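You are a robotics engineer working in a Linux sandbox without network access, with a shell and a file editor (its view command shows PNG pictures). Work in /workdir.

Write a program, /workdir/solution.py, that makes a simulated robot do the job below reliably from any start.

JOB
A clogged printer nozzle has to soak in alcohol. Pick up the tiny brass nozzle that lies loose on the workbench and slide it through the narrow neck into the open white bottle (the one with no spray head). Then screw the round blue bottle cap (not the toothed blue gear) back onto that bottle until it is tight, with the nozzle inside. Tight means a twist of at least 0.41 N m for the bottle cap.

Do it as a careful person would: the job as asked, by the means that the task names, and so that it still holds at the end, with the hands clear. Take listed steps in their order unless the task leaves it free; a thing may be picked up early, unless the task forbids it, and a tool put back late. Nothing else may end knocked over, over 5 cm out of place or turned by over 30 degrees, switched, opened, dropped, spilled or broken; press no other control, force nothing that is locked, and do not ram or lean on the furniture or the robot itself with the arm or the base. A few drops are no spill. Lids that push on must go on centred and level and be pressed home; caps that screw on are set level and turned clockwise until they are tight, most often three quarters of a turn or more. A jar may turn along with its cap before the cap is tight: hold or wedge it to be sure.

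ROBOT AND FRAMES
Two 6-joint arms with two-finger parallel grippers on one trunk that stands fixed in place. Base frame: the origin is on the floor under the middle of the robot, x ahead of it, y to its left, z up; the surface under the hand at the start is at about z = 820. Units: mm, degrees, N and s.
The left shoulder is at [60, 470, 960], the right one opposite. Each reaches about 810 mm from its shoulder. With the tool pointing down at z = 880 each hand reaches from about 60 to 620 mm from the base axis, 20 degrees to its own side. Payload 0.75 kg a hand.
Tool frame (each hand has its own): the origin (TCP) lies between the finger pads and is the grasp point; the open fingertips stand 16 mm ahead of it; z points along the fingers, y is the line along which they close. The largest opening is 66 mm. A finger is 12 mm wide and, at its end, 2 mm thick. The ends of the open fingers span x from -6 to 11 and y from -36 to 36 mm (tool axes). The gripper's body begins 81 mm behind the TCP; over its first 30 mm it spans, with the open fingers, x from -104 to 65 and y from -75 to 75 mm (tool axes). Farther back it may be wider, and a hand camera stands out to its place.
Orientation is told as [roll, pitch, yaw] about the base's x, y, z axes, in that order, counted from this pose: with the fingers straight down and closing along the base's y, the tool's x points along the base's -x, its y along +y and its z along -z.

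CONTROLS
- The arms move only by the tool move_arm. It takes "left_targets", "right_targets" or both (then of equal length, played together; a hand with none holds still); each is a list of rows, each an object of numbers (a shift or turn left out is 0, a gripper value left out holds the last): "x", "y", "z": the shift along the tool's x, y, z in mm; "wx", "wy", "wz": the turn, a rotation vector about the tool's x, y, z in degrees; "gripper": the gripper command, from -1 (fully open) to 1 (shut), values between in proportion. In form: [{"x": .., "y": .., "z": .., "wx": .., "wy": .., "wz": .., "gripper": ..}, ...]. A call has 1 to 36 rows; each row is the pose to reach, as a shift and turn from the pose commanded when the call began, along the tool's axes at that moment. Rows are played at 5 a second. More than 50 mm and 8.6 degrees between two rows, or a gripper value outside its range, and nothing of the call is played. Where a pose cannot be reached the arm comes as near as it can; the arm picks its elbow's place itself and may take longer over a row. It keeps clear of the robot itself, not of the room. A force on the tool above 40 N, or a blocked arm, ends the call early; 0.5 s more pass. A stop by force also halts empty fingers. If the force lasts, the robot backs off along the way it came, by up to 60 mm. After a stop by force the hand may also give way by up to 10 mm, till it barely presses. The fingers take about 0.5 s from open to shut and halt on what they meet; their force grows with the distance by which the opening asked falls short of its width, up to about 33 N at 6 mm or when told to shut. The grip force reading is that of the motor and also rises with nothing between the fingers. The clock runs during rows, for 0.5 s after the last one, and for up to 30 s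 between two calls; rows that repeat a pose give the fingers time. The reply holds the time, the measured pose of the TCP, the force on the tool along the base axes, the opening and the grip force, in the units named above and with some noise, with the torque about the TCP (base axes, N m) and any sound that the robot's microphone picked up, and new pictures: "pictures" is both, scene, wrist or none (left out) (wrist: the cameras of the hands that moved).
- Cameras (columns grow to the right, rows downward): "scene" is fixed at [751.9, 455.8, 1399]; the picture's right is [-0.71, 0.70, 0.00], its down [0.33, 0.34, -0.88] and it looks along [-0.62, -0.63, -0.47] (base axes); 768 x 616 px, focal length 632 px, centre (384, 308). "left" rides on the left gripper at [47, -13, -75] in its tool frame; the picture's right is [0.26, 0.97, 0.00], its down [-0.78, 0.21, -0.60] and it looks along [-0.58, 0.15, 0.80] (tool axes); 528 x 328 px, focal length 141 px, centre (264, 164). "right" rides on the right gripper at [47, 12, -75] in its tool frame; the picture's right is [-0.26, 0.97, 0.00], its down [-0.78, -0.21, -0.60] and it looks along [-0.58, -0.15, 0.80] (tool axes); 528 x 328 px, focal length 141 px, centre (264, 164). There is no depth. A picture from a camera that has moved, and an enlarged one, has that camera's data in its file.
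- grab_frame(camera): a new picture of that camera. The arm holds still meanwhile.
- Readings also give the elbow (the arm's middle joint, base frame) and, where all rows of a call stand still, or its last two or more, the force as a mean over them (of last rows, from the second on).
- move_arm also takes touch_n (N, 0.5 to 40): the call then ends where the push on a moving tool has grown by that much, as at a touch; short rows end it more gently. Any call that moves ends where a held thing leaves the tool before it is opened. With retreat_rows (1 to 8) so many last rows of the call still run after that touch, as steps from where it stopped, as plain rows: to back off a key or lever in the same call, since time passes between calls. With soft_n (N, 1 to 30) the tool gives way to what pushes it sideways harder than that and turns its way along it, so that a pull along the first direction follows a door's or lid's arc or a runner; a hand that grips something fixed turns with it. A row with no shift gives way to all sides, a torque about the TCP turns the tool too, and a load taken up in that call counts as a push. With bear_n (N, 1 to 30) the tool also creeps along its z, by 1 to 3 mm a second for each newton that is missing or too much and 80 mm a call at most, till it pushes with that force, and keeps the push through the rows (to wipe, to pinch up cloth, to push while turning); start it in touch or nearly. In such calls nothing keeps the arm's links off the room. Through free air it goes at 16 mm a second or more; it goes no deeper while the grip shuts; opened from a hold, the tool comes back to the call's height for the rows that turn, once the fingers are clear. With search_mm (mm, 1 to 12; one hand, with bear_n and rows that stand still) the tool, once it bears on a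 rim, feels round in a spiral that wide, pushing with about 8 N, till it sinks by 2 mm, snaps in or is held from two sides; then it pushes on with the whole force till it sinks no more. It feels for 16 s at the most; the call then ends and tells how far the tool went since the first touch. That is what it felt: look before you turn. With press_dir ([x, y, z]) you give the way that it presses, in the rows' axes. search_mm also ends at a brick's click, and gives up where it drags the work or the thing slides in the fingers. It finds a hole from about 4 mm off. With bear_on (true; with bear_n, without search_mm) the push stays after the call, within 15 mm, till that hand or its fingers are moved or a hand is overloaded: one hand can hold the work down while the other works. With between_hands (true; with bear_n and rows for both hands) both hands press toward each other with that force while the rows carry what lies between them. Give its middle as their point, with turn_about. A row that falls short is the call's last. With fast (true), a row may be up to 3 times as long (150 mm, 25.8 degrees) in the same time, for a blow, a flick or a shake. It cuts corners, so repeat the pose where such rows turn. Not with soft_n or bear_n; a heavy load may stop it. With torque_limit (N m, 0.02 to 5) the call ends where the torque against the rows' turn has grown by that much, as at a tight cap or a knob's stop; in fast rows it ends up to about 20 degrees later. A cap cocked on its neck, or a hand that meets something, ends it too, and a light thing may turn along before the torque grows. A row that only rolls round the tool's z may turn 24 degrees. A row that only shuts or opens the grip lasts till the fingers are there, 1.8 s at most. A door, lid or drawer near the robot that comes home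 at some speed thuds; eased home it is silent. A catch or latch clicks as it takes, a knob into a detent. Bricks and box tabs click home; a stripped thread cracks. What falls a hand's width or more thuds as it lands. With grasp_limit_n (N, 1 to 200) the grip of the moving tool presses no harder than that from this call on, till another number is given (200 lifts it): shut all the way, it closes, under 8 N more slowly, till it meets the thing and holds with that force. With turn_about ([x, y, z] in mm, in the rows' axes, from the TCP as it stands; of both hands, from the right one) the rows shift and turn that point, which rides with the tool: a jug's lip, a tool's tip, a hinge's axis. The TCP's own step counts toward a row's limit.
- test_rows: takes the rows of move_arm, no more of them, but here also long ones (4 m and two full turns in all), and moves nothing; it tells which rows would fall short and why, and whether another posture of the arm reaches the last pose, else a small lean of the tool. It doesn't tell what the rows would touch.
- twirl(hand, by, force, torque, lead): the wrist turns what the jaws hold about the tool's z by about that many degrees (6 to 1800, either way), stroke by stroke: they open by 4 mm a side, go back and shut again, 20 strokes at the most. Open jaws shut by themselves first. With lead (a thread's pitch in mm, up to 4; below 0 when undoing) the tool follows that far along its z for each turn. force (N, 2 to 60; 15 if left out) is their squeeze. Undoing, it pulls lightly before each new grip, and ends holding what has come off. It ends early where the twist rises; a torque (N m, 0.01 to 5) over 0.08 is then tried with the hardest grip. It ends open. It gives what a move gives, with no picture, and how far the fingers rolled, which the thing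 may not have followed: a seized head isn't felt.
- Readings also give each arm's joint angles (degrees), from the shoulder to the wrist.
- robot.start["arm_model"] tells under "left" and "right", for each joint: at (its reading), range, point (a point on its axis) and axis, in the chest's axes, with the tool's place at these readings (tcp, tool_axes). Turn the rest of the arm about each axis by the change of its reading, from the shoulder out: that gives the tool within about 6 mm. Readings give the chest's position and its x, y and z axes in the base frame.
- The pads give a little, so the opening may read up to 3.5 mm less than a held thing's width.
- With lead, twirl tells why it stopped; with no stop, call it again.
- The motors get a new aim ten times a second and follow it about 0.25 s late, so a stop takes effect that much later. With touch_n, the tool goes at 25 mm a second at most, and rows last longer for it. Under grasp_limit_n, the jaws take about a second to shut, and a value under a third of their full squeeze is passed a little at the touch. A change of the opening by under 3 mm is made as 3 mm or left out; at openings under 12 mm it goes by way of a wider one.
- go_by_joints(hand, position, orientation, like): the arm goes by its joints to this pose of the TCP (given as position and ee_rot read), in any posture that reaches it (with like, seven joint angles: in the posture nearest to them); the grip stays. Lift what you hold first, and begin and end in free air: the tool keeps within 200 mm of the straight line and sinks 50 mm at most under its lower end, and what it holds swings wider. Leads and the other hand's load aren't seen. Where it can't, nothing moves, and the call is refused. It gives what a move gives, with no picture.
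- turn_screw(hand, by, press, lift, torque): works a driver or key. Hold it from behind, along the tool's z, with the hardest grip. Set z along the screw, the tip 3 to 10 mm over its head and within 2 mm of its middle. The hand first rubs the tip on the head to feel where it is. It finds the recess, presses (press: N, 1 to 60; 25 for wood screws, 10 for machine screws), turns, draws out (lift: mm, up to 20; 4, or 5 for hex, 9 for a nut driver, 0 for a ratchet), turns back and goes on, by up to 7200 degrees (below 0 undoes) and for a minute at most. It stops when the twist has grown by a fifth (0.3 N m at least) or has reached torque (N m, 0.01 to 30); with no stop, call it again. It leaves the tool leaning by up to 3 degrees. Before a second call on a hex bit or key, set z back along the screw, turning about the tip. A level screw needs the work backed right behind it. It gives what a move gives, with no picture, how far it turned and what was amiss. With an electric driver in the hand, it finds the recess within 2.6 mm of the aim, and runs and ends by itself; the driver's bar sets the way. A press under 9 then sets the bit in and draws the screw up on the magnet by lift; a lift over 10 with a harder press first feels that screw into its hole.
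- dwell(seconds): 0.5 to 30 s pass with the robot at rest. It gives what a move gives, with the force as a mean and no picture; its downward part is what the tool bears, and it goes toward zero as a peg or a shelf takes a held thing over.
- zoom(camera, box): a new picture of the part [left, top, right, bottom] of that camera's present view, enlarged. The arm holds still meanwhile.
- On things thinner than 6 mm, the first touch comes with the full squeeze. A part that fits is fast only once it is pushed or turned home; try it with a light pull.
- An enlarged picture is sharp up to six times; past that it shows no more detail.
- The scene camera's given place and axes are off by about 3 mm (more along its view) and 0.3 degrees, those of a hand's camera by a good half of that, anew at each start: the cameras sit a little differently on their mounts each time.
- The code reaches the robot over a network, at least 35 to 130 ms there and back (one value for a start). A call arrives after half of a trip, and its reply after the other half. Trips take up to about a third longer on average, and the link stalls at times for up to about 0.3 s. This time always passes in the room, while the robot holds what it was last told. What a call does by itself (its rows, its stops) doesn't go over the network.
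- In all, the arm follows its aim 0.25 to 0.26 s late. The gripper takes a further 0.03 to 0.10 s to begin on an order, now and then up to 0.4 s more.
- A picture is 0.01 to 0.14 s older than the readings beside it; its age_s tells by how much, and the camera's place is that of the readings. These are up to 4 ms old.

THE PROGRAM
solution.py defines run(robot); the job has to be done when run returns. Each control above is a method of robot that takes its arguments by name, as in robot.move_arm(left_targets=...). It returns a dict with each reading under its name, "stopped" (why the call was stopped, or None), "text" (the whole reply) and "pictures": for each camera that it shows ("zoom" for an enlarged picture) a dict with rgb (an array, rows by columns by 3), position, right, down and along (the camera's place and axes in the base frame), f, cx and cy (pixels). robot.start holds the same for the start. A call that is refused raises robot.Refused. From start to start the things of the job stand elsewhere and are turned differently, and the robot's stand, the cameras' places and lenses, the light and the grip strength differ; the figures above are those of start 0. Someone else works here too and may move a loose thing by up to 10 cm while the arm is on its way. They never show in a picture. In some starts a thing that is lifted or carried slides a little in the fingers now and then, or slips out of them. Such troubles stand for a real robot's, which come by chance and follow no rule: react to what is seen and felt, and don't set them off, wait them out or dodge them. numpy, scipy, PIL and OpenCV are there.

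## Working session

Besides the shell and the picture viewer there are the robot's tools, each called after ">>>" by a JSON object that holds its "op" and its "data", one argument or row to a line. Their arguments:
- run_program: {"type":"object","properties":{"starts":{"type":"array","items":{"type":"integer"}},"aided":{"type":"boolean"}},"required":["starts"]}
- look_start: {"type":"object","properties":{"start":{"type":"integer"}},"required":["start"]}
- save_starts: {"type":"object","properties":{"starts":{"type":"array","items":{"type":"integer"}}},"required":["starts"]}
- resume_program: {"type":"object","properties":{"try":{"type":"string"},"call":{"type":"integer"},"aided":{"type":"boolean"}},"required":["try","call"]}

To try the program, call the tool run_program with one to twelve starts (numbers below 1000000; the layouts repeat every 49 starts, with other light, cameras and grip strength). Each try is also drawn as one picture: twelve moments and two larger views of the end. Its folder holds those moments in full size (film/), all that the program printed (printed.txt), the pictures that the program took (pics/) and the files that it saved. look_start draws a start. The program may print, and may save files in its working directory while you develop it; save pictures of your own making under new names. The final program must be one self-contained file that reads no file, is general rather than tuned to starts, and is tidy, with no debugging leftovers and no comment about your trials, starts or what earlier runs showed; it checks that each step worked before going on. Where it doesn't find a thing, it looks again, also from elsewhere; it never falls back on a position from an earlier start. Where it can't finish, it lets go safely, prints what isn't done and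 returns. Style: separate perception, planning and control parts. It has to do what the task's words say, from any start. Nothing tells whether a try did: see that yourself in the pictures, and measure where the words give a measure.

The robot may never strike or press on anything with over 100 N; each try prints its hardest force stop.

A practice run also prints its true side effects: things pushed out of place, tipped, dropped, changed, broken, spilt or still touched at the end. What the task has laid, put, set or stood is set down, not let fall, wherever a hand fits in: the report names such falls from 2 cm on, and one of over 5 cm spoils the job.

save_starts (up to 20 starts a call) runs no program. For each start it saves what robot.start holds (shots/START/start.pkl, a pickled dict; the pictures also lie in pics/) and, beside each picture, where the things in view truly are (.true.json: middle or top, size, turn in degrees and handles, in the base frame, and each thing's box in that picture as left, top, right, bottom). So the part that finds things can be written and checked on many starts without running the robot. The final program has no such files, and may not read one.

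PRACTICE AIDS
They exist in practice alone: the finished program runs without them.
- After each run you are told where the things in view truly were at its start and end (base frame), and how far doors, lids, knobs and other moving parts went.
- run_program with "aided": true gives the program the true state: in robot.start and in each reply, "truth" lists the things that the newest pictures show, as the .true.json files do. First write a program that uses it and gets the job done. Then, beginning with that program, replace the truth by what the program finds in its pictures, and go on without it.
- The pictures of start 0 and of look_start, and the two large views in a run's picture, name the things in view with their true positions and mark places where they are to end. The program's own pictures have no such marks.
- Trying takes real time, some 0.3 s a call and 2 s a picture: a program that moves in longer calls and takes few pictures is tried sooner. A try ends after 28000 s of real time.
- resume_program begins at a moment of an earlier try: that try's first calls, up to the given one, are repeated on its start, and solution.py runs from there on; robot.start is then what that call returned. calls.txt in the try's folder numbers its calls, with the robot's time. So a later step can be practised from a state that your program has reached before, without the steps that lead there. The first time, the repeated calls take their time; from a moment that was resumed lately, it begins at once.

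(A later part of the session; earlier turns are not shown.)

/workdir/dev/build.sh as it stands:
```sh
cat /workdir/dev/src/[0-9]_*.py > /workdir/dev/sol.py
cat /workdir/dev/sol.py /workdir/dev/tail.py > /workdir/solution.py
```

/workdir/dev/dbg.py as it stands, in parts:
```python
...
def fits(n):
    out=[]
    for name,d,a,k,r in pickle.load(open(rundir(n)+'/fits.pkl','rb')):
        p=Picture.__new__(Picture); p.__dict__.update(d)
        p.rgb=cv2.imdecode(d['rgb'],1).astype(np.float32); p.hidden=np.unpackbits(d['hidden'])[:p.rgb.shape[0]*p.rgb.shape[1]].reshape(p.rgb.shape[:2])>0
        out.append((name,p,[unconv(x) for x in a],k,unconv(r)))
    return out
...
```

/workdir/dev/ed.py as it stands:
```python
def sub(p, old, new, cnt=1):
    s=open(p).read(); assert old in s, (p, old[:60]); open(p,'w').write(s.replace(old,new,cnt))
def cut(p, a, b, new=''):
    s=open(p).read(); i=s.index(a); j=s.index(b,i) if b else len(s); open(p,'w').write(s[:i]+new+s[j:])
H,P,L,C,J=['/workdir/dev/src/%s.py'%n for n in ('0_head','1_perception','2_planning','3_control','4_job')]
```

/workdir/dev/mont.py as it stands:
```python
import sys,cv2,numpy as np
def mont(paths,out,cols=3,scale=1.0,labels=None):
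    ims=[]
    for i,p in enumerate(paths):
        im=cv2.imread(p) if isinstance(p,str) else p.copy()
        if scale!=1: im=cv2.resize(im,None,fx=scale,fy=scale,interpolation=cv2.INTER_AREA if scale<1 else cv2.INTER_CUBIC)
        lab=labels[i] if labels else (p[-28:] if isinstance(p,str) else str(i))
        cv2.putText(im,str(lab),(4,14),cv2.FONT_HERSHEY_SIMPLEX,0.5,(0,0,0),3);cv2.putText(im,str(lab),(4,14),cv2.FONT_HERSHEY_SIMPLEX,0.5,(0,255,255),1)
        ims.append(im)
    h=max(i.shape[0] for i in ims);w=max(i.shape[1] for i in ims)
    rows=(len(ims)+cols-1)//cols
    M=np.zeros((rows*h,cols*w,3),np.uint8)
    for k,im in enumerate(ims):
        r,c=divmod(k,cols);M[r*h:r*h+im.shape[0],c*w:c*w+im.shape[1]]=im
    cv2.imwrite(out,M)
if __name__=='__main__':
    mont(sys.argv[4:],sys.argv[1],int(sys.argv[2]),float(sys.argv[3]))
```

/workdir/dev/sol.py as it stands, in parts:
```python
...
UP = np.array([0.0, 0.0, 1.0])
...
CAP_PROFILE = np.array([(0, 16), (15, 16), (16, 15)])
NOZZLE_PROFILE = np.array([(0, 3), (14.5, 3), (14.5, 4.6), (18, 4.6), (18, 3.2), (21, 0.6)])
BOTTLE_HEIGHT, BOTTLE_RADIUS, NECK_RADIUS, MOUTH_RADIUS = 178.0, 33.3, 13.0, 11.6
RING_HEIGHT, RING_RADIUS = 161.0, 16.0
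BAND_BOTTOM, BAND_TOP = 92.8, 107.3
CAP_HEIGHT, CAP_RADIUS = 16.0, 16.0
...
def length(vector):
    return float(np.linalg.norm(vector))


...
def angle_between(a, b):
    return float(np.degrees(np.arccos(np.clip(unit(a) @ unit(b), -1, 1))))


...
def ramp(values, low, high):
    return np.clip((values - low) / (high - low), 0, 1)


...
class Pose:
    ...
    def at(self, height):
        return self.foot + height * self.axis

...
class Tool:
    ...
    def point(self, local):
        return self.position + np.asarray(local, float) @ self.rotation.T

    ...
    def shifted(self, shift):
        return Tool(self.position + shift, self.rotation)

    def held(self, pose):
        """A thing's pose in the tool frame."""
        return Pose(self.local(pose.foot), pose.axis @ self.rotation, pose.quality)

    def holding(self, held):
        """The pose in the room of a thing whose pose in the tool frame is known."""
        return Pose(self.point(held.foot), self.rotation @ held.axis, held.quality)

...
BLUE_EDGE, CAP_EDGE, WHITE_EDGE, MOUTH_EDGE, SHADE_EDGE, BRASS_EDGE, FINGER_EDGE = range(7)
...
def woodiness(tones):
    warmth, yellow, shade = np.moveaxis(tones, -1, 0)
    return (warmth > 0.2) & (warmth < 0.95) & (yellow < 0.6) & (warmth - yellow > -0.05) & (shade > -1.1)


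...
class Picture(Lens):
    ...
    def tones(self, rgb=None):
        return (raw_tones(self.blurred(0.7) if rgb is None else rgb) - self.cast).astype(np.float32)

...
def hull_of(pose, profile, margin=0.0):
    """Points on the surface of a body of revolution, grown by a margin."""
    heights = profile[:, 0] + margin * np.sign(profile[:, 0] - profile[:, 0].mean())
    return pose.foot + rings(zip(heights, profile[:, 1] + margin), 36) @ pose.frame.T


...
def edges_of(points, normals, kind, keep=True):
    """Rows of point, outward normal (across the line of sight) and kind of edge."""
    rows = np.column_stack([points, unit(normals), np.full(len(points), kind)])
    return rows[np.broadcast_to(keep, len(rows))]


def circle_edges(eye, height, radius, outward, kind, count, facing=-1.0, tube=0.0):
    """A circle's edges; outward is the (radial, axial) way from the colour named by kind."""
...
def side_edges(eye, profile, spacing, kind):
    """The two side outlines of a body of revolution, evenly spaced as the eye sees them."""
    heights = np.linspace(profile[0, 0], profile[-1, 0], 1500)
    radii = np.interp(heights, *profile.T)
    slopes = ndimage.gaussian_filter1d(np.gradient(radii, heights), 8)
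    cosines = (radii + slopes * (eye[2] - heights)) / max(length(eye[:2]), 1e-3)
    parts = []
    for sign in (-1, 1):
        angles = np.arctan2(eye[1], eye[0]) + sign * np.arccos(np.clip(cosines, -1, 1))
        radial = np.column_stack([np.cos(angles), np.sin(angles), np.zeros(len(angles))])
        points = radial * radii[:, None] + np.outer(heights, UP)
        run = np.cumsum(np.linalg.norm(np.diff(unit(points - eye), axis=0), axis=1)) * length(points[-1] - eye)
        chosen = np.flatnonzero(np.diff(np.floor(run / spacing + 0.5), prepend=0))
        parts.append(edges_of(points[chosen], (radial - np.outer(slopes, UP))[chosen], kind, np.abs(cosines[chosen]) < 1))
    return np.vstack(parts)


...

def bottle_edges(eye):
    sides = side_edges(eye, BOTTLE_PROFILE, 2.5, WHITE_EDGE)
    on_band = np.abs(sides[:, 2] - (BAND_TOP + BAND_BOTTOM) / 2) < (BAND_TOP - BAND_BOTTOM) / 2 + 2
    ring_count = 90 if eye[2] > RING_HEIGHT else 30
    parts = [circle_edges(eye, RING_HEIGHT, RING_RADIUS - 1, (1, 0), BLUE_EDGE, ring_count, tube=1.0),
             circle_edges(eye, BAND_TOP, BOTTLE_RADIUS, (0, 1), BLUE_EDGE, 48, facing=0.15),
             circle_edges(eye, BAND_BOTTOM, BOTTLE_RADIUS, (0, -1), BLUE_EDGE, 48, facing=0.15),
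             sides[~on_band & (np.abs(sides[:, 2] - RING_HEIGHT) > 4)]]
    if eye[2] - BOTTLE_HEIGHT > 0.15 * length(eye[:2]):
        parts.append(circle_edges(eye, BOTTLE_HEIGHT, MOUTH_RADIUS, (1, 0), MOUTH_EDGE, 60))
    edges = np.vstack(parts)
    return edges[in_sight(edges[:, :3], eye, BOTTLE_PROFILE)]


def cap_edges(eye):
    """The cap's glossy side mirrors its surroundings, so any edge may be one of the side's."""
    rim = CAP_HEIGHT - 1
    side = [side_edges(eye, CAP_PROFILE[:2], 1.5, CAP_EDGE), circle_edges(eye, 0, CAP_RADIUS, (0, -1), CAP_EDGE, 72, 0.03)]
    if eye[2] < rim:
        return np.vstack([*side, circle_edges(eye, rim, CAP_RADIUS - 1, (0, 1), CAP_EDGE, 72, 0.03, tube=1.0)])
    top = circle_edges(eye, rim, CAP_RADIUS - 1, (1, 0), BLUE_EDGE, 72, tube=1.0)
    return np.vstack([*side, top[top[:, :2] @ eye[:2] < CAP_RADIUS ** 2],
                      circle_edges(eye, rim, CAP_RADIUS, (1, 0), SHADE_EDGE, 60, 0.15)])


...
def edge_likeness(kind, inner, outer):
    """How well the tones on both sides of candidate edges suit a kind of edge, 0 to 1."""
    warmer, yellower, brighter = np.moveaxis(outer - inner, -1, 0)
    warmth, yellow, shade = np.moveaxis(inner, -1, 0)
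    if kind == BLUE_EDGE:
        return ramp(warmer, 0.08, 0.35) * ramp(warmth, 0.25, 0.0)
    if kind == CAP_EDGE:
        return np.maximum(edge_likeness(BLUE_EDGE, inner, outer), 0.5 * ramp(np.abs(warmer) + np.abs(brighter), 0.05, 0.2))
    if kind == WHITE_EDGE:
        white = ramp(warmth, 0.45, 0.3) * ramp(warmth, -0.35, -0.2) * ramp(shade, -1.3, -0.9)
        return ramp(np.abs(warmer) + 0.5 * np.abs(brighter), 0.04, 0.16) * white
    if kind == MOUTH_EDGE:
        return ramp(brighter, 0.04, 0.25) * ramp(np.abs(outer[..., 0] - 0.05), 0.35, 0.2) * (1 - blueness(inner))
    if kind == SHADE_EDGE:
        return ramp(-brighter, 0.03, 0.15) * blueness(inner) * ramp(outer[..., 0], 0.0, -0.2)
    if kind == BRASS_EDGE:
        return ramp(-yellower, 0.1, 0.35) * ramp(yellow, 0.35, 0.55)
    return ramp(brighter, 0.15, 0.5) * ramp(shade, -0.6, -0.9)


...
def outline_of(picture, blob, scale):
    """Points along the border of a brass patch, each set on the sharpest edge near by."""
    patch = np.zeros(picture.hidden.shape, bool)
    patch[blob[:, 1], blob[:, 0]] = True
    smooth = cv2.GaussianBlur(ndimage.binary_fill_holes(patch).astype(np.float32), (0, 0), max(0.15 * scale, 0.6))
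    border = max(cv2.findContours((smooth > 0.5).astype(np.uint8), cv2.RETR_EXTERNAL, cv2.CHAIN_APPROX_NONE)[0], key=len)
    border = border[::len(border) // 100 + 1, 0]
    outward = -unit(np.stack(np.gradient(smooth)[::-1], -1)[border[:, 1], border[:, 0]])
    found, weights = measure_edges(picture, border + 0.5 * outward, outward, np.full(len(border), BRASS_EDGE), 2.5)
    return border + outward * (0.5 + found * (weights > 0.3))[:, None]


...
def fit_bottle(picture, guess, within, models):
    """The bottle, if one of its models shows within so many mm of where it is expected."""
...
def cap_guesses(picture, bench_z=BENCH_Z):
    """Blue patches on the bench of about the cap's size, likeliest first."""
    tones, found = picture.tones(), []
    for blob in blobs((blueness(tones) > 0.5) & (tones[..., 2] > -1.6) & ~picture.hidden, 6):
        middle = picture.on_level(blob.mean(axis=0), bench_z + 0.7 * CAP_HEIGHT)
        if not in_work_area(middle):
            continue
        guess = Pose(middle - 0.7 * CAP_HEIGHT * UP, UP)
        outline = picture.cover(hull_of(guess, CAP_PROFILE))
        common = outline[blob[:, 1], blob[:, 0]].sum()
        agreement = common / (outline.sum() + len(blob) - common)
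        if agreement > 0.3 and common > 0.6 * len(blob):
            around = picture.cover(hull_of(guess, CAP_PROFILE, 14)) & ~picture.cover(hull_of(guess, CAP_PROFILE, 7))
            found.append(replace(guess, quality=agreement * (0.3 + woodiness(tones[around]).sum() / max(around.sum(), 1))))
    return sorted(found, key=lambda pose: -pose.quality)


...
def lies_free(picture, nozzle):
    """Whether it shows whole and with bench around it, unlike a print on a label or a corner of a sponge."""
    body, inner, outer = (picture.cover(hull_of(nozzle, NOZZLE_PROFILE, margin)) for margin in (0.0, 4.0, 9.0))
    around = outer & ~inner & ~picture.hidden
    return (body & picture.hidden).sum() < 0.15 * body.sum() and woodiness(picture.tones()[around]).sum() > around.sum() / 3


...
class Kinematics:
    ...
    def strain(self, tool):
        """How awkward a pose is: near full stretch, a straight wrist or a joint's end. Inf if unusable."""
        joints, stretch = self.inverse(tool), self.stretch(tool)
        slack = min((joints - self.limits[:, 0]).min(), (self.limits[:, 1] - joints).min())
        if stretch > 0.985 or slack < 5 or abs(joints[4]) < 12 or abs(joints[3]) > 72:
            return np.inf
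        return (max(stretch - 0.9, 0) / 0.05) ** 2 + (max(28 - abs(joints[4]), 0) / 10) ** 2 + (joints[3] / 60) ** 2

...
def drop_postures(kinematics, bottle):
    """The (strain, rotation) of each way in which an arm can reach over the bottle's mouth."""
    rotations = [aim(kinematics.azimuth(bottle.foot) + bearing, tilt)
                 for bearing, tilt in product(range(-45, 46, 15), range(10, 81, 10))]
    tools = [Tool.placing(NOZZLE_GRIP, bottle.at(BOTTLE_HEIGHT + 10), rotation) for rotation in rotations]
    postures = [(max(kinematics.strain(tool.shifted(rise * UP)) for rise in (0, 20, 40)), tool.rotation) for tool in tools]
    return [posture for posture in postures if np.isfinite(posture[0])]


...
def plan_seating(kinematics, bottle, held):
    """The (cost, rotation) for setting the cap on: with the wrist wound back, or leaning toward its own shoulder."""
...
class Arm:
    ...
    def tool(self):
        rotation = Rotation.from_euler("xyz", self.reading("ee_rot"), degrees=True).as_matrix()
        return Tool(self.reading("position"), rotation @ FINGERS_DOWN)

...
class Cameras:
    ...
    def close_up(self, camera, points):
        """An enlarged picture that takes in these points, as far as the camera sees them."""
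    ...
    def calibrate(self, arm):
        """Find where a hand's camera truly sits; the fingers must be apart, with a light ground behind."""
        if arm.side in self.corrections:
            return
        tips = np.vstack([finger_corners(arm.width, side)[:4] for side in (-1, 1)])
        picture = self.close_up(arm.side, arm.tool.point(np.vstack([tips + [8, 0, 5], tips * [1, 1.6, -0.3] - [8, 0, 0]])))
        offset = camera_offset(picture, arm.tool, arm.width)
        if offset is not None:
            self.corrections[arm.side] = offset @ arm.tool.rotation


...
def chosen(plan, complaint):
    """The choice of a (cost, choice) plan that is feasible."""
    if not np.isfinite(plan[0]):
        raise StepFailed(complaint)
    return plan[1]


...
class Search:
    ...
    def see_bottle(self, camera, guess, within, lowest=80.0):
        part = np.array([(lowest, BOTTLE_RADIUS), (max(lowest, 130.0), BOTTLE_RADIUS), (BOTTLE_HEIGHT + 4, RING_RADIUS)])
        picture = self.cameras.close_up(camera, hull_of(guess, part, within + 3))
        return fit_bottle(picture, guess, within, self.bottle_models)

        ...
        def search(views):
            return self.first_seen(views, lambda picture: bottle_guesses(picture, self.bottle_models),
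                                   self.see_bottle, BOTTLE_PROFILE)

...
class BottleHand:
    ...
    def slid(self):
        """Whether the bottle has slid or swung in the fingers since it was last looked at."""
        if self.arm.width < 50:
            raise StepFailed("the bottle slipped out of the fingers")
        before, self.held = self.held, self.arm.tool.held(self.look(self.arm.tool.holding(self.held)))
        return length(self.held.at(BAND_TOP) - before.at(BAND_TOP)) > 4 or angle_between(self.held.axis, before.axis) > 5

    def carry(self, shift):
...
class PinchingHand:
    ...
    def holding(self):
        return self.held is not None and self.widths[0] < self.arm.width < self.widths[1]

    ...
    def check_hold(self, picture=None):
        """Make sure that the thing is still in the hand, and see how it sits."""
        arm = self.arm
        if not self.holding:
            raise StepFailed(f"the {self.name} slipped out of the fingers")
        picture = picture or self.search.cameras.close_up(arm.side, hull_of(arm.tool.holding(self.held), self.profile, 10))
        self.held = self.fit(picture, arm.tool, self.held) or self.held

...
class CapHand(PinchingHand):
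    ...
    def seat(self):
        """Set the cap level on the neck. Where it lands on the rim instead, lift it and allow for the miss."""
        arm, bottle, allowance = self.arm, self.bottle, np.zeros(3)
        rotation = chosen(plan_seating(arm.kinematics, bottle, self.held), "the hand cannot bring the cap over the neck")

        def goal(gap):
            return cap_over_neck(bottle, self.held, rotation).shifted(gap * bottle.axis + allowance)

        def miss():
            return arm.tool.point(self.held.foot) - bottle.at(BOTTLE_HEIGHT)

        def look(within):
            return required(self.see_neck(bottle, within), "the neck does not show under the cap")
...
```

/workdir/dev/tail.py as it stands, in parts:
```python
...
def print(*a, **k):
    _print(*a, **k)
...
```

>>> {"op": "run_program", "data": {
  "starts": [68,69,70,71,72,73,74,75],
  "aided": true
}}

```text
start 68: the program ran to its end; ended at 582 s after 465 calls; force stops 0; side effects: none; picture: runs/032_start68/film.png
truly, at the start (base frame, mm): brass nozzle middle [387.0, 159.0, 830.0], turned 5.0 degrees; alcohol bottle middle [527.0, -26.0, 909.0], turned -72.0 degrees; test cube middle [369.0, 220.0, 830.0], turned -90.0 degrees; bottle cap middle [460.0, -120.0, 828.0], turned -90.0 degrees
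truly, at the end (base frame, mm): alcohol bottle middle [528.0, -29.0, 909.0], turned -72.0 degrees; test cube middle [369.0, 220.0, 830.0], turned -90.0 degrees; lamp head middle [644.0, -610.0, 977.0], turned to -0.0 degrees (shut 0.0, open 60.0); bottle cap middle [528.0, -29.0, 994.0], turned -26.0 degrees; caliper slider middle [639.0, 481.0, 830.0], slid to -0.0 (shut 0.0, open 130.0); printed panel middle [675.0, 375.0, 830.0], turned -97.0 degrees
truly, parts that move: lamp head turns from 0 (shut) to 60 (open) degrees: -0 at the start, -0 to -0 on the way, -0 at the end; spray bottle trigger turns from 0 (shut) to 20 (open) degrees: -0 at the start, -0 to -0 on the way, -0 at the end; caliper slider slides from 0 (shut) to 130 (open) mm: -0 at the start, -0 to -0 on the way, -0 at the end
inject bottle_drop+cap_moved+cocked
shift bottle_drop [-48.4  74.7   0. ]
shift cap_moved [ 59.5 -56.4   0. ]
Setback: the bottle is not where it was.
Setback: the fingers did not get down beside the bottle.
Setback: the cap did not run onto the thread.
Setback: the bottle slipped out of the fingers.
The nozzle is in the bottle, and the cap is on tight.

start 69: the program ran to its end; ended at 471 s after 355 calls; force stops 0; side effects: none; picture: runs/032_start69/film.png
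truly, at the start (base frame, mm): brass nozzle middle [337.0, 278.0, 830.0], turned 157.0 degrees; alcohol bottle middle [329.0, 53.0, 909.0], turned -74.0 degrees; lamp head middle [544.0, -560.0, 977.0], turned to -0.0 degrees (shut 0.0, open 60.0); lamp neck middle [549.0, -680.0, 986.0], turned to -0.1 degrees (shut 0.0, open 50.0); spray bottle trigger middle [593.0, 100.0, 1000.0], turned to -0.0 degrees (shut 0.0, open 20.0); test cube middle [380.0, 313.0, 830.0], turned -90.0 degrees; alcohol spray bottle middle [600.0, 70.0, 932.0], turned -76.0 degrees
truly, at the end (base frame, mm): alcohol bottle middle [329.0, 54.0, 909.0], turned -78.0 degrees; test cube middle [380.0, 313.0, 830.0], turned -90.0 degrees; lamp head middle [544.0, -560.0, 977.0], turned to -0.0 degrees (shut 0.0, open 60.0); bottle cap middle [329.0, 54.0, 994.0], turned 42.0 degrees; sanding block middle [560.0, 295.0, 835.0], turned 22.0 degrees; printed panel middle [575.0, 425.0, 830.0], turned -97.0 degrees; caliper slider middle [539.0, 531.0, 830.0], slid to -0.0 (shut 0.0, open 130.0); lamp neck middle [549.0, -680.0, 986.0], turned to -0.1 degrees (shut 0.0, open 50.0); spray bottle trigger middle [593.0, 100.0, 1000.0], turned to -0.0 degrees (shut 0.0, open 20.0); lamp plug middle [658.0, -325.0, 867.0], turned -90.0 degrees; digital caliper middle [604.0, 524.0, 823.0], turned 0.0 degrees; filament curl middle [530.0, 610.0, 827.0], turned 150.0 degrees; sponge middle [585.0, 185.0, 836.0]; printer plug middle [658.0, -210.0, 867.0], turned -90.0 degrees
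truly, parts that move: lamp head turns from 0 (shut) to 60 (open) degrees: -0 at the start, -0 to -0 on the way, -0 at the end; lamp neck turns from 0 (shut) to 50 (open) degrees: -0.1 at the start, -0.1 to -0.1 on the way, -0.1 at the end; spray bottle trigger turns from 0 (shut) to 20 (open) degrees: -0 at the start, -0 to -0 on the way, -0 at the end; caliper slider slides from 0 (shut) to 130 (open) mm: -0 at the start, -0 to -0 on the way, -0 at the end
inject nozzle_moved+cap_moved+cocked
shift nozzle_moved [46.9 79.1  0. ]
shift cap_moved [-48.4  74.7   0. ]
Setback: the cap did not run onto the thread.
The nozzle is in the bottle, and the cap is on tight.

start 70: the program ran to its end; ended at 523 s after 384 calls; force stops 0; side effects: none; picture: runs/032_start70/film.png
truly, at the start (base frame, mm): brass nozzle middle [290.0, 273.0, 830.0], turned 81.0 degrees; alcohol bottle middle [500.0, -20.0, 909.0], turned -154.0 degrees; bottle cap middle [360.0, -120.0, 828.0], turned -90.0 degrees; test cube middle [380.0, 277.0, 830.0], turned -90.0 degrees; caliper slider middle [539.0, 481.0, 830.0], slid to -0.0 (shut 0.0, open 130.0); spray bottle trigger middle [593.0, 50.0, 1000.0], turned to -0.0 degrees (shut 0.0, open 20.0); printed panel middle [575.0, 375.0, 830.0], turned -97.0 degrees; digital caliper middle [604.0, 473.0, 823.0], turned 0.0 degrees
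truly, at the end (base frame, mm): alcohol bottle middle [500.0, -20.0, 909.0], turned -156.0 degrees; test cube middle [380.0, 277.0, 830.0], turned -90.0 degrees; lamp head middle [544.0, -610.0, 977.0], turned to -0.0 degrees (shut 0.0, open 60.0); caliper slider middle [539.0, 481.0, 830.0], slid to -0.0 (shut 0.0, open 130.0); printed panel middle [575.0, 375.0, 830.0], turned -97.0 degrees; sanding block middle [560.0, 245.0, 835.0], turned 22.0 degrees; digital caliper middle [604.0, 473.0, 823.0], turned 0.0 degrees; lamp plug middle [658.0, -375.0, 867.0], turned -90.0 degrees; bottle cap middle [500.0, -20.0, 994.0], turned 54.0 degrees; printer plug middle [658.0, -260.0, 867.0], turned -90.0 degrees; lamp neck middle [549.0, -730.0, 986.0], turned to -0.1 degrees (shut 0.0, open 50.0); spray bottle trigger middle [593.0, 50.0, 1000.0], turned to -0.0 degrees (shut 0.0, open 20.0)
truly, parts that move: caliper slider slides from 0 (shut) to 130 (open) mm: -0 at the start, -0 to -0 on the way, -0 at the end; spray bottle trigger turns from 0 (shut) to 20 (open) degrees: -0 at the start, -0 to -0 on the way, -0 at the end; lamp head turns from 0 (shut) to 60 (open) degrees: -0 at the start, -0 to -0 on the way, -0 at the end; lamp neck turns from 0 (shut) to 50 (open) degrees: -0.1 at the start, -0.1 to -0.1 on the way, -0.1 at the end
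inject bottle_drop+cap_moved+cocked
shift bottle_drop [ 14.2 -29.3   0. ]
Setback: the bottle is not where it was.
shift cap_moved [63.4 58.4  0. ]
Setback: the cap did not run onto the thread.
The nozzle is in the bottle, and the cap is on tight.

start 71: the program ran to its end; ended at 465 s after 360 calls; force stops 0; side effects: none; picture: runs/032_start71/film.png
truly, at the start (base frame, mm): brass nozzle middle [390.0, 102.0, 830.0], turned 33.0 degrees; alcohol bottle middle [494.0, -47.0, 909.0], turned -92.0 degrees; bottle cap middle [410.0, -120.0, 828.0], turned -90.0 degrees; test cube middle [378.0, 220.0, 830.0], turned -90.0 degrees; caliper slider middle [589.0, 481.0, 830.0], slid to -0.0 (shut 0.0, open 130.0)
truly, at the end (base frame, mm): alcohol bottle middle [491.0, -46.0, 909.0], turned -94.0 degrees; test cube middle [378.0, 220.0, 830.0], turned -90.0 degrees; lamp head middle [594.0, -610.0, 977.0], turned to -0.0 degrees (shut 0.0, open 60.0); bottle cap middle [491.0, -46.0, 994.0], turned 12.0 degrees; lamp plug middle [708.0, -375.0, 867.0], turned -90.0 degrees
truly, parts that move: caliper slider slides from 0 (shut) to 130 (open) mm: -0 at the start, -0 to -0 on the way, -0 at the end; lamp head turns from 0 (shut) to 60 (open) degrees: -0 at the start, -0 to -0 on the way, -0 at the end; spray bottle trigger turns from 0 (shut) to 20 (open) degrees: -0 at the start, -0 to -0 on the way, -0 at the end
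inject bottle_drop+cap_moved+cocked
shift bottle_drop [-30.9 -84.2   0. ]
Setback: the bottle is not where it was.
shift cap_moved [ 53.1 -52.7   0. ]
Setback: the cap did not run onto the thread.
The nozzle is in the bottle, and the cap is on tight.

start 72: the program ran to its end; ended at 412 s after 308 calls; force stops 0; side effects: none; picture: runs/032_start72/film.png
truly, at the start (base frame, mm): brass nozzle middle [382.0, 3.0, 830.0], turned 80.0 degrees; alcohol bottle middle [446.0, -95.0, 909.0], turned -6.0 degrees; bottle cap middle [360.0, -170.0, 828.0], turned -90.0 degrees; spray bottle trigger middle [593.0, 0.0, 1000.0], turned to -0.0 degrees (shut 0.0, open 20.0); filament curl middle [530.0, 510.0, 827.0], turned 150.0 degrees; caliper slider middle [539.0, 431.0, 830.0], slid to -0.0 (shut 0.0, open 130.0); test cube middle [380.0, 232.0, 830.0], turned -90.0 degrees; alcohol spray bottle middle [600.0, -30.0, 932.0], turned -76.0 degrees
truly, at the end (base frame, mm): alcohol bottle middle [445.0, -97.0, 909.0], turned -6.0 degrees; bottle cap middle [445.0, -97.0, 994.0], turned 71.0 degrees; test cube middle [380.0, 232.0, 830.0], turned -90.0 degrees; lamp head middle [544.0, -660.0, 977.0], turned to -0.0 degrees (shut 0.0, open 60.0); lamp plug middle [658.0, -425.0, 867.0], turned -90.0 degrees; printer plug middle [658.0, -310.0, 867.0], turned -90.0 degrees; sanding block middle [560.0, 195.0, 835.0], turned 22.0 degrees; dryer plug middle [658.0, -195.0, 867.0], turned -90.0 degrees; paint brush middle [600.0, 580.0, 828.0], turned -14.0 degrees
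truly, parts that move: spray bottle trigger turns from 0 (shut) to 20 (open) degrees: -0 at the start, -0 to -0 on the way, -0 at the end; caliper slider slides from 0 (shut) to 130 (open) mm: -0 at the start, -0 to -0 on the way, -0 at the end; lamp head turns from 0 (shut) to 60 (open) degrees: -0 at the start, -0 to -0 on the way, -0 at the end
inject nozzle_moved+cap_moved+cocked
shift nozzle_moved [51.3 22.3  0. ]
shift cap_moved [ 14.2 -29.3   0. ]
Setback: the cap did not run onto the thread.
The nozzle is in the bottle, and the cap is on tight.

start 73: the program ran to its end; ended at 447 s after 359 calls; force stops 0; side effects: none; picture: runs/032_start73/film.png
truly, at the start (base frame, mm): brass nozzle middle [393.0, 13.0, 830.0], turned 123.0 degrees; alcohol bottle middle [382.0, 77.0, 909.0], turned -29.0 degrees; bottle cap middle [360.0, -120.0, 828.0], turned -90.0 degrees; test cube middle [380.0, 177.0, 830.0], turned -90.0 degrees; spray bottle trigger middle [593.0, 50.0, 1000.0], turned to -0.0 degrees (shut 0.0, open 20.0); alcohol spray bottle middle [600.0, 20.0, 932.0], turned -76.0 degrees
truly, at the end (base frame, mm): alcohol bottle middle [380.0, 81.0, 909.0], turned -30.0 degrees; bottle cap middle [380.0, 81.0, 994.0], turned 176.0 degrees; test cube middle [380.0, 177.0, 830.0], turned -90.0 degrees; caliper slider middle [539.0, 481.0, 830.0], slid to -0.0 (shut 0.0, open 130.0); printed panel middle [575.0, 375.0, 830.0], turned -97.0 degrees; sanding block middle [560.0, 245.0, 835.0], turned 22.0 degrees; filament curl middle [530.0, 560.0, 827.0], turned 150.0 degrees; digital caliper middle [604.0, 473.0, 823.0], turned 0.0 degrees; spray bottle trigger middle [593.0, 50.0, 1000.0], turned to -0.0 degrees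 (shut 0.0, open 20.0)
truly, parts that move: spray bottle trigger turns from 0 (shut) to 20 (open) degrees: -0 at the start, -0 to -0 on the way, -0 at the end; caliper slider slides from 0 (shut) to 130 (open) mm: -0 at the start, -0 to -0 on the way, -0 at the end
inject bottle_first+bottle_take+swung
shift bottle_first [-16.4  80.3   0. ]
Setback: the bottle is not where it was.
shift bottle_take [28.1 40.9  0. ]
Setback: injected.
The nozzle is in the bottle, and the cap is on tight.

start 74: the program ran to its end; ended at 434 s after 320 calls; force stops 0; side effects: none; picture: runs/032_start74/film.png
truly, at the start (base frame, mm): brass nozzle middle [304.0, 53.0, 830.0], turned -179.0 degrees; alcohol bottle middle [394.0, 63.0, 909.0], turned 1.0 degrees; lamp head middle [544.0, -610.0, 977.0], turned to -0.0 degrees (shut 0.0, open 60.0); test cube middle [350.0, 220.0, 830.0], turned -90.0 degrees; lamp neck middle [549.0, -730.0, 986.0], turned to -0.1 degrees (shut 0.0, open 50.0); spray bottle trigger middle [593.0, 50.0, 1000.0], turned to -0.0 degrees (shut 0.0, open 20.0)
truly, at the end (base frame, mm): alcohol bottle middle [393.0, 70.0, 909.0], turned -1.0 degrees; test cube middle [350.0, 220.0, 830.0], turned -90.0 degrees; bottle cap middle [393.0, 70.0, 994.0], turned 61.0 degrees; lamp head middle [544.0, -610.0, 977.0], turned to -0.0 degrees (shut 0.0, open 60.0); lamp plug middle [658.0, -375.0, 867.0], turned -90.0 degrees; printer plug middle [658.0, -260.0, 867.0], turned -90.0 degrees; lamp neck middle [549.0, -730.0, 986.0], turned to -0.1 degrees (shut 0.0, open 50.0); spray bottle trigger middle [593.0, 50.0, 1000.0], turned to -0.0 degrees (shut 0.0, open 20.0)
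truly, parts that move: lamp head turns from 0 (shut) to 60 (open) degrees: -0 at the start, -0 to -0 on the way, -0 at the end; lamp neck turns from 0 (shut) to 50 (open) degrees: -0.1 at the start, -0.1 to -0.1 on the way, -0.1 at the end; spray bottle trigger turns from 0 (shut) to 20 (open) degrees: -0 at the start, -0 to -0 on the way, -0 at the end; caliper slider slides from 0 (shut) to 130 (open) mm: -0 at the start, -0 to -0 on the way, -0 at the end
inject bottle_drop+cap_moved+cocked
shift bottle_drop [-47.3  -0.3   0. ]
shift cap_moved [59.4 26.7  0. ]
Setback: the cap did not run onto the thread.
Setback: what the left hand was heading for is not where it was.
The nozzle is in the bottle, and the cap is on tight.

start 75: the program ran to its end; ended at 305 s after 251 calls; force stops 0; side effects: none; picture: runs/032_start75/film.png
truly, at the start (base frame, mm): brass nozzle middle [346.0, 239.0, 830.0], turned -159.0 degrees; alcohol bottle middle [424.0, 20.0, 909.0], turned 110.0 degrees; lamp head middle [544.0, -610.0, 977.0], turned to -0.0 degrees (shut 0.0, open 60.0); spray bottle trigger middle [593.0, 50.0, 1000.0], turned to -0.0 degrees (shut 0.0, open 20.0); lamp neck middle [549.0, -730.0, 986.0], turned to -0.1 degrees (shut 0.0, open 50.0); test cube middle [380.0, 350.0, 830.0], turned -90.0 degrees; bottle cap middle [360.0, -120.0, 828.0], turned -90.0 degrees
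truly, at the end (base frame, mm): alcohol bottle middle [424.0, 17.0, 909.0], turned 113.0 degrees; test cube middle [380.0, 350.0, 830.0], turned -90.0 degrees; lamp head middle [544.0, -610.0, 977.0], turned to -0.0 degrees (shut 0.0, open 60.0); caliper slider middle [539.0, 481.0, 830.0], slid to -0.0 (shut 0.0, open 130.0); printed panel middle [575.0, 375.0, 830.0], turned -97.0 degrees; sanding block middle [560.0, 245.0, 835.0], turned 22.0 degrees; bottle cap middle [424.0, 17.0, 994.0], turned 175.0 degrees; lamp plug middle [658.0, -375.0, 867.0], turned -90.0 degrees; filament curl middle [530.0, 560.0, 827.0], turned 150.0 degrees; digital caliper middle [604.0, 474.0, 823.0], turned 0.0 degrees; printer plug middle [658.0, -260.0, 867.0], turned -90.0 degrees; lamp neck middle [549.0, -730.0, 986.0], turned to -0.1 degrees (shut 0.0, open 50.0); spray bottle trigger middle [593.0, 50.0, 1000.0], turned to -0.0 degrees (shut 0.0, open 20.0)
truly, parts that move: lamp head turns from 0 (shut) to 60 (open) degrees: -0 at the start, -0 to -0 on the way, -0 at the end; spray bottle trigger turns from 0 (shut) to 20 (open) degrees: -0 at the start, -0 to -0 on the way, -0 at the end; lamp neck turns from 0 (shut) to 50 (open) degrees: -0.1 at the start, -0.1 to -0.1 on the way, -0.1 at the end; caliper slider slides from 0 (shut) to 130 (open) mm: -0 at the start, -0 to -0 on the way, -0 at the end
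inject nozzle_moved+bottle_take+swung
shift nozzle_moved [ 50.6 -42.8   0. ]
shift bottle_take [-52.4 -49.    0. ]
Setback: injected.
The nozzle is in the bottle, and the cap is on tight.
```

```bash
cd /workdir && n=$(grep -n "did not get down" runs/032_start68/log.txt | head -1 | cut -d: -f1); sed -n "$((n-26)),$((n+2))p" runs/032_start68/log.txt | cut -c1-190; echo; n=$(grep -n "heading for" runs/032_start74/log.txt | head -1 | cut -d: -f1); sed -n "$((n-24)),$((n+2))p" runs/032_start74/log.txt | cut -c1-190
```

```text
[ 97.6 c91]        = fit_held_cap #39 hand Pose([ 2.8 -0.  19.1] [-16.5  -1.4 -54.8] q0.92)
[ 97.6 c91]    = pick_up .
[100.7 c92]      move r to [ 456.1 -118.3 1052.5] err [ 1.2 -2.   1.4] rot 0.4 w 30.5 q [ 46.  30.  49. -12.  92.  49.]
[104.9 c94]      move r to [ 335.6 -380.5 1125. ] err [ 1.1 -0.2 -1.6] rot 0.4 w 30.5 q [ 18. -15.  94.  -0.  96.   0.]
[104.9 c95]       TRUE bottle cap [335.0, -383.0, 1113.0] 11 -68.0
[104.9 c95]    = fit_held_cap #40 hand Pose([ 2.7  0.1 19.1] [-16.3  -2.4 -54.9] q0.94)
[104.9 c98]    = plan_capping_place (2.84, [ 400. -135.  820.])
[104.9 c98]    > take
[107.4 c99]        grip l 66.0 -> 65.6 force 0.0
[110.4 c100]      > confirm_bottle
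[110.4 c101]        = fit_bottle #41 scene Pose([527.1 -25.1 816.1] [-0.1  0.1 57.3] q0.90) moved [-0.1  6.3 -3.9]
[115.3 c104]        move l to [ 490.3    8.2 1009.5] err [-1.8 -1.2 -4.2] rot 0.4 w 65.6 q [ 47.  27.  99.  -0. -31.  -0.]
[115.3 c105]         TRUE bottle cap [335.0, -382.0, 1112.0] 11 -68.0
[115.3 c105]      = fit_bottle #42 hand Pose([531.5 -20.2 804.1] [ 2.6  2.1 57.2] q0.94) moved [ 12.1  17.1 -16.2]
[117.2 c106]        move l to [540.5 -20.5 993.4] err [-1.7  0.  -2.1] rot 0.6 w 65.6 q [ 45.  37.  83.  -3. -25.   6.]
[117.2 c107]      = fit_bottle #43 hand Pose([528.3 -19.4 808.9] [ 4.5  1.2 57.1] q0.97) moved [ 2.6 -1.9  4.5]
[118.5 c108]        move l to [541.  -21.5 967.8] err [-0.5 -1.1  0.5] rot 0.2 w 65.6 q [ 45.  39.  83.  -4. -25.   7.]
[118.5 c109]      = fit_bottle #44 hand Pose([528.1 -17.1 809.7] [ 5.6  0.4 57. ] q0.91) moved [ 3.1 -0.1  0.5]
[120.0 c110]        move l to [542.9 -20.7 948.3] err [ 0.1 -0.6  1.2] rot 0.3 w 65.6 q [ 45.  41.  83.  -3. -26.   7.]
[120.0 c111]      = fit_bottle #45 hand Pose([530.  -16.6 809.8] [ 5.5  0.3 57. ] q0.85) moved [1.6 0.3 0.1]
[122.9 c113]        move l to [544.7 -20.3 948.3] err [0.9 0.1 1.3] rot 0.7 w 65.6 q [ 45.  41.  82.  -3. -25.   7.]
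[122.9 c114]      = fit_bottle #46 hand Pose([529.4 -16.7 809.9] [ 5.7  0.3 57. ] q0.81) moved [ 0.  -0.1  0.1]
[125.7 c116]        move l to [544.5 -20.4 948.4] err [ 0.  -0.3  0.5] rot 0.2 w 65.6 q [ 45.  41.  82.  -5. -25.   8.]
[125.7 c117]      = fit_bottle #47 hand Pose([529.8 -16.5 810.2] [ 5.7  0.2 57. ] q0.83) moved [0.2 0.  0.3]
[125.7 c117]      > grip
[128.7 c118]          move l to [544.8 -20.3 918.8] err [ 2.3 -1.7 20.4] rot 2.7 w 65.9 q [ 45.  44.  82.  -3. -29.   5.]
[128.7 c118]        !! grip the fingers did not get down beside the bottle
[128.7 c118]      !! take the fingers did not get down beside the bottle
[128.7 c118]    !! screw_cap_on the fingers did not get down beside the bottle

[253.2 c200]        = fit_bottle #76 hand Pose([299.9 -72.3 824.9] [-1.4  0.3 57.3] q0.77) moved [-0.7  0.7  0.7]
[254.9 c201]        grip l 66.0 -> 65.9 force 0.1
[258.7 c202]        move l to [ 301.1  -78.6 1015. ] err [ 1.9  0.7 -3.1] rot 0.8 w 65.9 q [ 66.  22. 107.   2. -34.  -3.]
[260.4 c203]        move l to [ 278.1  -23.5 1011.9] err [-0.4 -0.9  1.3] rot 0.1 w 65.9 q [ 67.  13. 121.   2. -40.  -3.]
[262.4 c204]        move l to [ 277.7  -24.4 1098.3] err [1.7 1.5 0.2] rot 0.3 w 65.9 q [ 67.   3. 115.   4. -24.  -4.]
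[268.1 c207]        move l to [ 335.8  380.3 1125. ] err [ 1.4  1.  -0.8] rot 0.4 w 65.9 q [ 18. -15.  94.  -0.  96.   0.]
[268.1 c207]  > screw_cap_on
[268.1 c207]    > find_bottle
[268.1 c208]         TRUE bottle cap [336.0, -382.0, 1108.0] 8 117.0
[268.1 c208]      = fit_bottle #77 scene Pose([313.3 -64.3 822.8] [ 0.3 -0.3 57.3] q0.89) moved [ 2.8 -2.8  2.8]
[268.1 c209]    = fit_held_cap #78 hand Pose([ 0.3 -0.6 21.7] [ -0.2   1.4 -57.3] q0.94)
[268.1 c212]    = plan_capping_place (0.11, [313.7 -64.7 820. ])
[268.1 c212]    > take
[271.0 c213]        grip l 66.0 -> 65.9 force 0.0
[274.1 c214]      > confirm_bottle
[274.1 c215]        = fit_bottle #79 scene Pose([313.2 -64.3 822.8] [ 0.3 -0.3 57.3] q0.88) moved [ 0.3 -0.4  2.8]
[279.5 c218]        move l to [ 290.6  -16.1 1009.5] err [-0.4 -0.4 -0.4] rot 0.3 w 65.9 q [ 65.  13. 122.  -0. -40.   0.]
[279.5 c219]      = fit_bottle #80 hand Pose([302.  -71.9 824.6] [-2.  -0.1 57.3] q0.87) moved [-17.6  -7.5   4.4]
[281.6 c220]        move l to [ 300.6  -77.6 1014. ] err [ 0.3  0.8 -1.3] rot 0.3 w 65.9 q [ 67.  21. 108.   2. -35.  -3.]
[281.6 c221]         TRUE bottle cap [336.0, -382.0, 1108.0] 7 117.0
[281.6 c221]      = fit_bottle #81 hand Pose([320.4 -82.5 825.9] [-9.6  6.6 56.1] q0.57) moved [-4.2  9.3 -2.1]
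[283.8 c222]        move l to [304.5 -75.2 984.2] err [1.  0.2 0.3] rot 0.2 w 65.9 q [ 66.  30. 109.   1. -54.  -7.]
[283.8 c223]      = fit_bottle #82 hand None
[283.8 c224]      = fit_bottle #83 hand None
[283.8 c224]      !! take what the left hand was heading for is not where it was
[283.8 c224]    !! screw_cap_on what the left hand was heading for is not where it was
[283.8 c224]  PRINT Setback: what the left hand was heading for is not where it was.
```

```bash
cd /workdir/dev && python dbg.py 32_74 80,81,82 480 w
```

```text
(no output)
```

View /workdir/dev/m1.png

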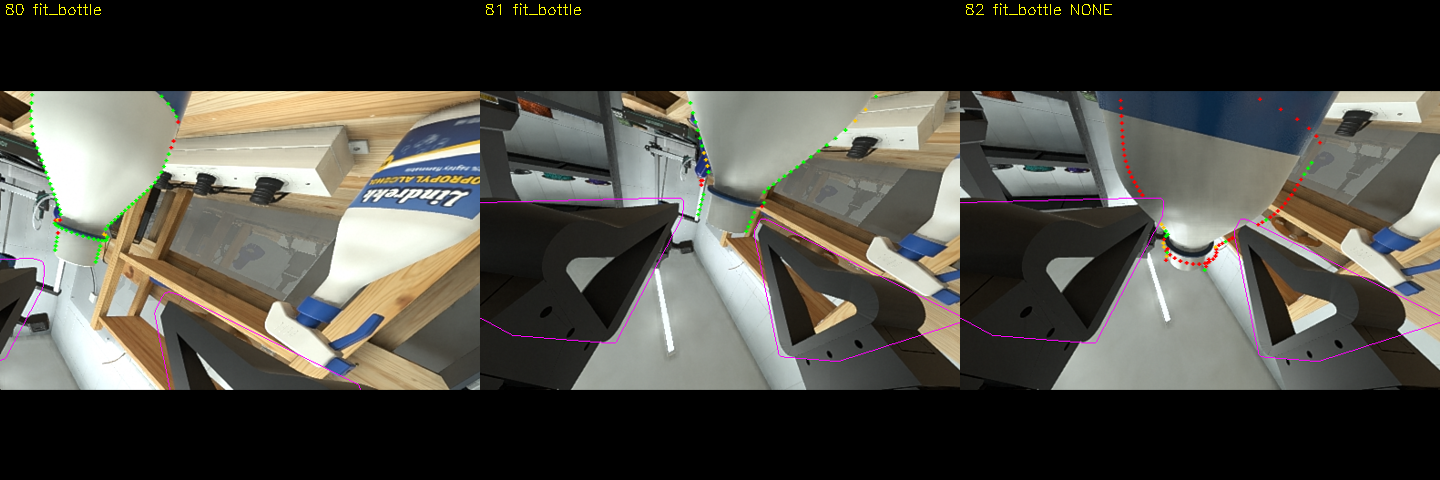

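```bash
cd /workdir/dev && python - <<'EOF'
from ed import *
sub(P,'''    ring_count = 90 if eye[2] > RING_HEIGHT else 30
    parts = [circle_edges(eye, RING_HEIGHT, RING_RADIUS - 1, (1, 0), BLUE_EDGE, ring_count, tube=1.0),
             circle_edges(eye, BAND_TOP''','''    parts = [ring_edges(eye),
             circle_edges(eye, BAND_TOP''')
sub(P,'''def bottle_edges(eye):''','''def ring_edges(eye):
    """The blue ring round the neck shows its outline or, seen edge-on, the top and bottom of its front."""
    ring = partial(circle_edges, eye, RING_HEIGHT, RING_RADIUS - 1, kind=BLUE_EDGE, tube=1.0)
    if abs(eye[2] - RING_HEIGHT) < 0.15 * length(eye[:2]):
        return np.vstack([ring((0, way), count=30, facing=0.15) for way in (-1, 1)])
    return ring((1, 0), count=90 if eye[2] > RING_HEIGHT else 30)


def bottle_edges(eye):''')
EOF
./build.sh; cat > refit2.py <<'EOF'
from dbg import *
import os
S=[]
for d in sorted(glob.glob('/workdir/runs/02[5-9]_*')+glob.glob('/workdir/runs/03[0-9]_*')):
    n=os.path.basename(d); key='%d_%s'%(int(n[:3]),n.split('start')[1])
    try: F=fits(key)
    except Exception as e: continue
    for i,(name,p,a,k,r) in enumerate(F):
        if name!='fit_bottle': continue
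        g=r or a[0]; e=(p.eye-g.foot)@g.frame
        if abs(e[2]-161)>0.2*length(e[:2]): continue
        m=fit_bottle(p,*a,**k)
        if (m is None)!=(r is None): print(key,i,r and r.quality,m and m.quality); continue
        if m is None: continue
        S.append((length(m.at(150)-r.at(150)),angle_between(m.axis,r.axis),r.quality,m.quality,angle_between(r.axis,a[0].axis),angle_between(m.axis,a[0].axis),length(r.at(150)-a[0].at(150)),length(m.at(150)-a[0].at(150)),a[1]))
        if S[-1][0]>3 or S[-1][1]>3 or m.quality<0.65: print(key,i,np.array(S[-1]))
S=np.array(S); print(len(S)); print(np.percentile(S[S[:,-1]<5],[0,5,50,95,100],axis=0))
EOF
python refit2.py
```

```text
28_23 52 [ 2.55  3.88  0.89  0.91  4.53  1.06  9.47  8.65 25.  ]
30_60 62 [16.36  3.1   0.5   0.59  8.54  6.77 16.96 12.6  30.  ]
30_61 68 [ 2.5   5.09  0.58  0.63  2.43  7.02 15.72 13.46  4.  ]
32_72 6 [ 5.32  2.52  0.7   0.73  3.29  0.97 13.03  8.19 30.  ]
32_74 81 [ 3.94  7.35  0.57  0.7  10.24  2.95  7.35 10.99  4.  ]
183
[[ 0.    0.    0.55  0.63  0.04  0.04  0.17  0.68  4.  ]
 [ 0.    0.    0.66  0.71  0.16  0.21  0.77  0.78  4.  ]
 [ 0.14  0.2   0.87  0.86  0.79  0.77  1.88  1.94  4.  ]
 [ 1.55  2.05  0.94  0.93  3.22  2.96  6.06  6.55  4.  ]
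 [ 3.94  7.35  0.98  0.98 10.24  7.02 15.72 13.46  4.  ]]
```

```bash
cd /workdir/dev && awk 'length>120{print FILENAME": "FNR": "length}' src/*.py; python - <<'EOF'
import ast,re
s=open('sol.py').read(); t=ast.parse(s)
names=set()
for n in ast.walk(t):
    if isinstance(n,(ast.FunctionDef,ast.ClassDef)): names.add(n.name)
for n in t.body:
    if isinstance(n,ast.Assign):
        for x in ast.walk(n.targets[0]):
            if isinstance(x,ast.Name): names.add(x.id)
    if isinstance(n,(ast.Import,ast.ImportFrom)):
        for a in n.names: names.add(a.asname or a.name)
print([n for n in names if len(re.findall(r'\b'+n+r'\b',s))<2])
attrs=set(re.findall(r'self\.(\w+)',s))
print([a for a in attrs if len(re.findall(r'\.'+a+r'\b',s))<2 and a not in names])
EOF
python -m pyflakes sol.py 2>&1 | head; python -m pycodestyle --max-line-length=120 sol.py 2>&1 | head -3
```

```text
src/1_perception.py: 163: 122
src/1_perception.py: 198: 123
src/1_perception.py: 234: 123
src/1_perception.py: 393: 121
src/1_perception.py: 501: 123
src/1_perception.py: 577: 124
src/2_planning.py: 176: 123
src/3_control.py: 240: 123
src/4_job.py: 54: 121
src/4_job.py: 222: 121
src/4_job.py: 344: 123
src/4_job.py: 427: 121
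['NECK_RADIUS']
['grasp', 'profile', 'PLAY', 'planner', 'DEADBAND']
python3.13: No module named pyflakes
python3.13: No module named pycodestyle
```

```bash
cd /workdir/dev && python - <<'EOF'
from ed import *
sub(H,'BOTTLE_HEIGHT, BOTTLE_RADIUS, NECK_RADIUS, MOUTH_RADIUS = 178.0, 33.3, 13.0, 11.6','BOTTLE_HEIGHT, BOTTLE_RADIUS, MOUTH_RADIUS = 178.0, 33.3, 11.6')
sub(P,'''        parts.append(edges_of(points[chosen], (radial - np.outer(slopes, UP))[chosen], kind, np.abs(cosines[chosen]) < 1))
''','''        normals = radial - np.outer(slopes, UP)
        parts.append(edges_of(points[chosen], normals[chosen], kind, np.abs(cosines[chosen]) < 1))
''')
sub(P,'''    side = [side_edges(eye, CAP_PROFILE[:2], 1.5, CAP_EDGE), circle_edges(eye, 0, CAP_RADIUS, (0, -1), CAP_EDGE, 72, 0.03)]
''','''    side = [side_edges(eye, CAP_PROFILE[:2], 1.5, CAP_EDGE),
            circle_edges(eye, 0, CAP_RADIUS, (0, -1), CAP_EDGE, 72, 0.03)]
''')
sub(P,'''        return np.maximum(edge_likeness(BLUE_EDGE, inner, outer), 0.5 * ramp(np.abs(warmer) + np.abs(brighter), 0.05, 0.2))
''','''        any_edge = ramp(np.abs(warmer) + np.abs(brighter), 0.05, 0.2)
        return np.maximum(edge_likeness(BLUE_EDGE, inner, outer), 0.5 * any_edge)
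''')
sub(P,'''    border = max(cv2.findContours((smooth > 0.5).astype(np.uint8), cv2.RETR_EXTERNAL, cv2.CHAIN_APPROX_NONE)[0], key=len)
''','''    contours = cv2.findContours((smooth > 0.5).astype(np.uint8), cv2.RETR_EXTERNAL, cv2.CHAIN_APPROX_NONE)[0]
    border = max(contours, key=len)
''')
sub(P,'''            found.append(replace(guess, quality=agreement * (0.3 + woodiness(tones[around]).sum() / max(around.sum(), 1))))
''','''            on_wood = woodiness(tones[around]).sum() / max(around.sum(), 1)
            found.append(replace(guess, quality=agreement * (0.3 + on_wood)))
''')
sub(P,'''    return (body & picture.hidden).sum() < 0.15 * body.sum() and woodiness(picture.tones()[around]).sum() > around.sum() / 3
''','''    whole = (body & picture.hidden).sum() < 0.15 * body.sum()
    return whole and woodiness(picture.tones()[around]).sum() > around.sum() / 3
''')
sub(L,'''    postures = [(max(kinematics.strain(tool.shifted(rise * UP)) for rise in (0, 20, 40)), tool.rotation) for tool in tools]
    return [posture for posture in postures if np.isfinite(posture[0])]
''','''    strains = [max(kinematics.strain(tool.shifted(rise * UP)) for rise in (0, 20, 40)) for tool in tools]
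    return [(strain, rotation) for strain, rotation in zip(strains, rotations) if np.isfinite(strain)]
''')
sub(C,'''        picture = self.close_up(arm.side, arm.tool.point(np.vstack([tips + [8, 0, 5], tips * [1, 1.6, -0.3] - [8, 0, 0]])))
''','''        around_tips = np.vstack([tips + [8, 0, 5], tips * [1, 1.6, -0.3] - [8, 0, 0]])
        picture = self.close_up(arm.side, arm.tool.point(around_tips))
''')
sub(J,'''        part = np.array([(lowest, BOTTLE_RADIUS), (max(lowest, 130.0), BOTTLE_RADIUS), (BOTTLE_HEIGHT + 4, RING_RADIUS)])
''','''        part = np.array([(lowest, BOTTLE_RADIUS), (130.0, BOTTLE_RADIUS), (BOTTLE_HEIGHT + 4, RING_RADIUS)])
''')
sub(J,'''        return length(self.held.at(BAND_TOP) - before.at(BAND_TOP)) > 4 or angle_between(self.held.axis, before.axis) > 5
''','''        shift = length(self.held.at(BAND_TOP) - before.at(BAND_TOP))
        return shift > 4 or angle_between(self.held.axis, before.axis) > 5
''')
sub(J,'''        picture = picture or self.search.cameras.close_up(arm.side, hull_of(arm.tool.holding(self.held), self.profile, 10))
''','''        if picture is None:
            picture = self.search.cameras.close_up(arm.side, hull_of(arm.tool.holding(self.held), self.profile, 10))
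''')
sub(J,'''        rotation = chosen(plan_seating(arm.kinematics, bottle, self.held), "the hand cannot bring the cap over the neck")
''','''        plan = plan_seating(arm.kinematics, bottle, self.held)
        rotation = chosen(plan, "the hand cannot bring the cap over the neck")
''')
EOF
./build.sh; awk 'length>120{print FILENAME": "FNR": "length}' src/*.py; python -c "import sol"
```

```text
(no output)
```

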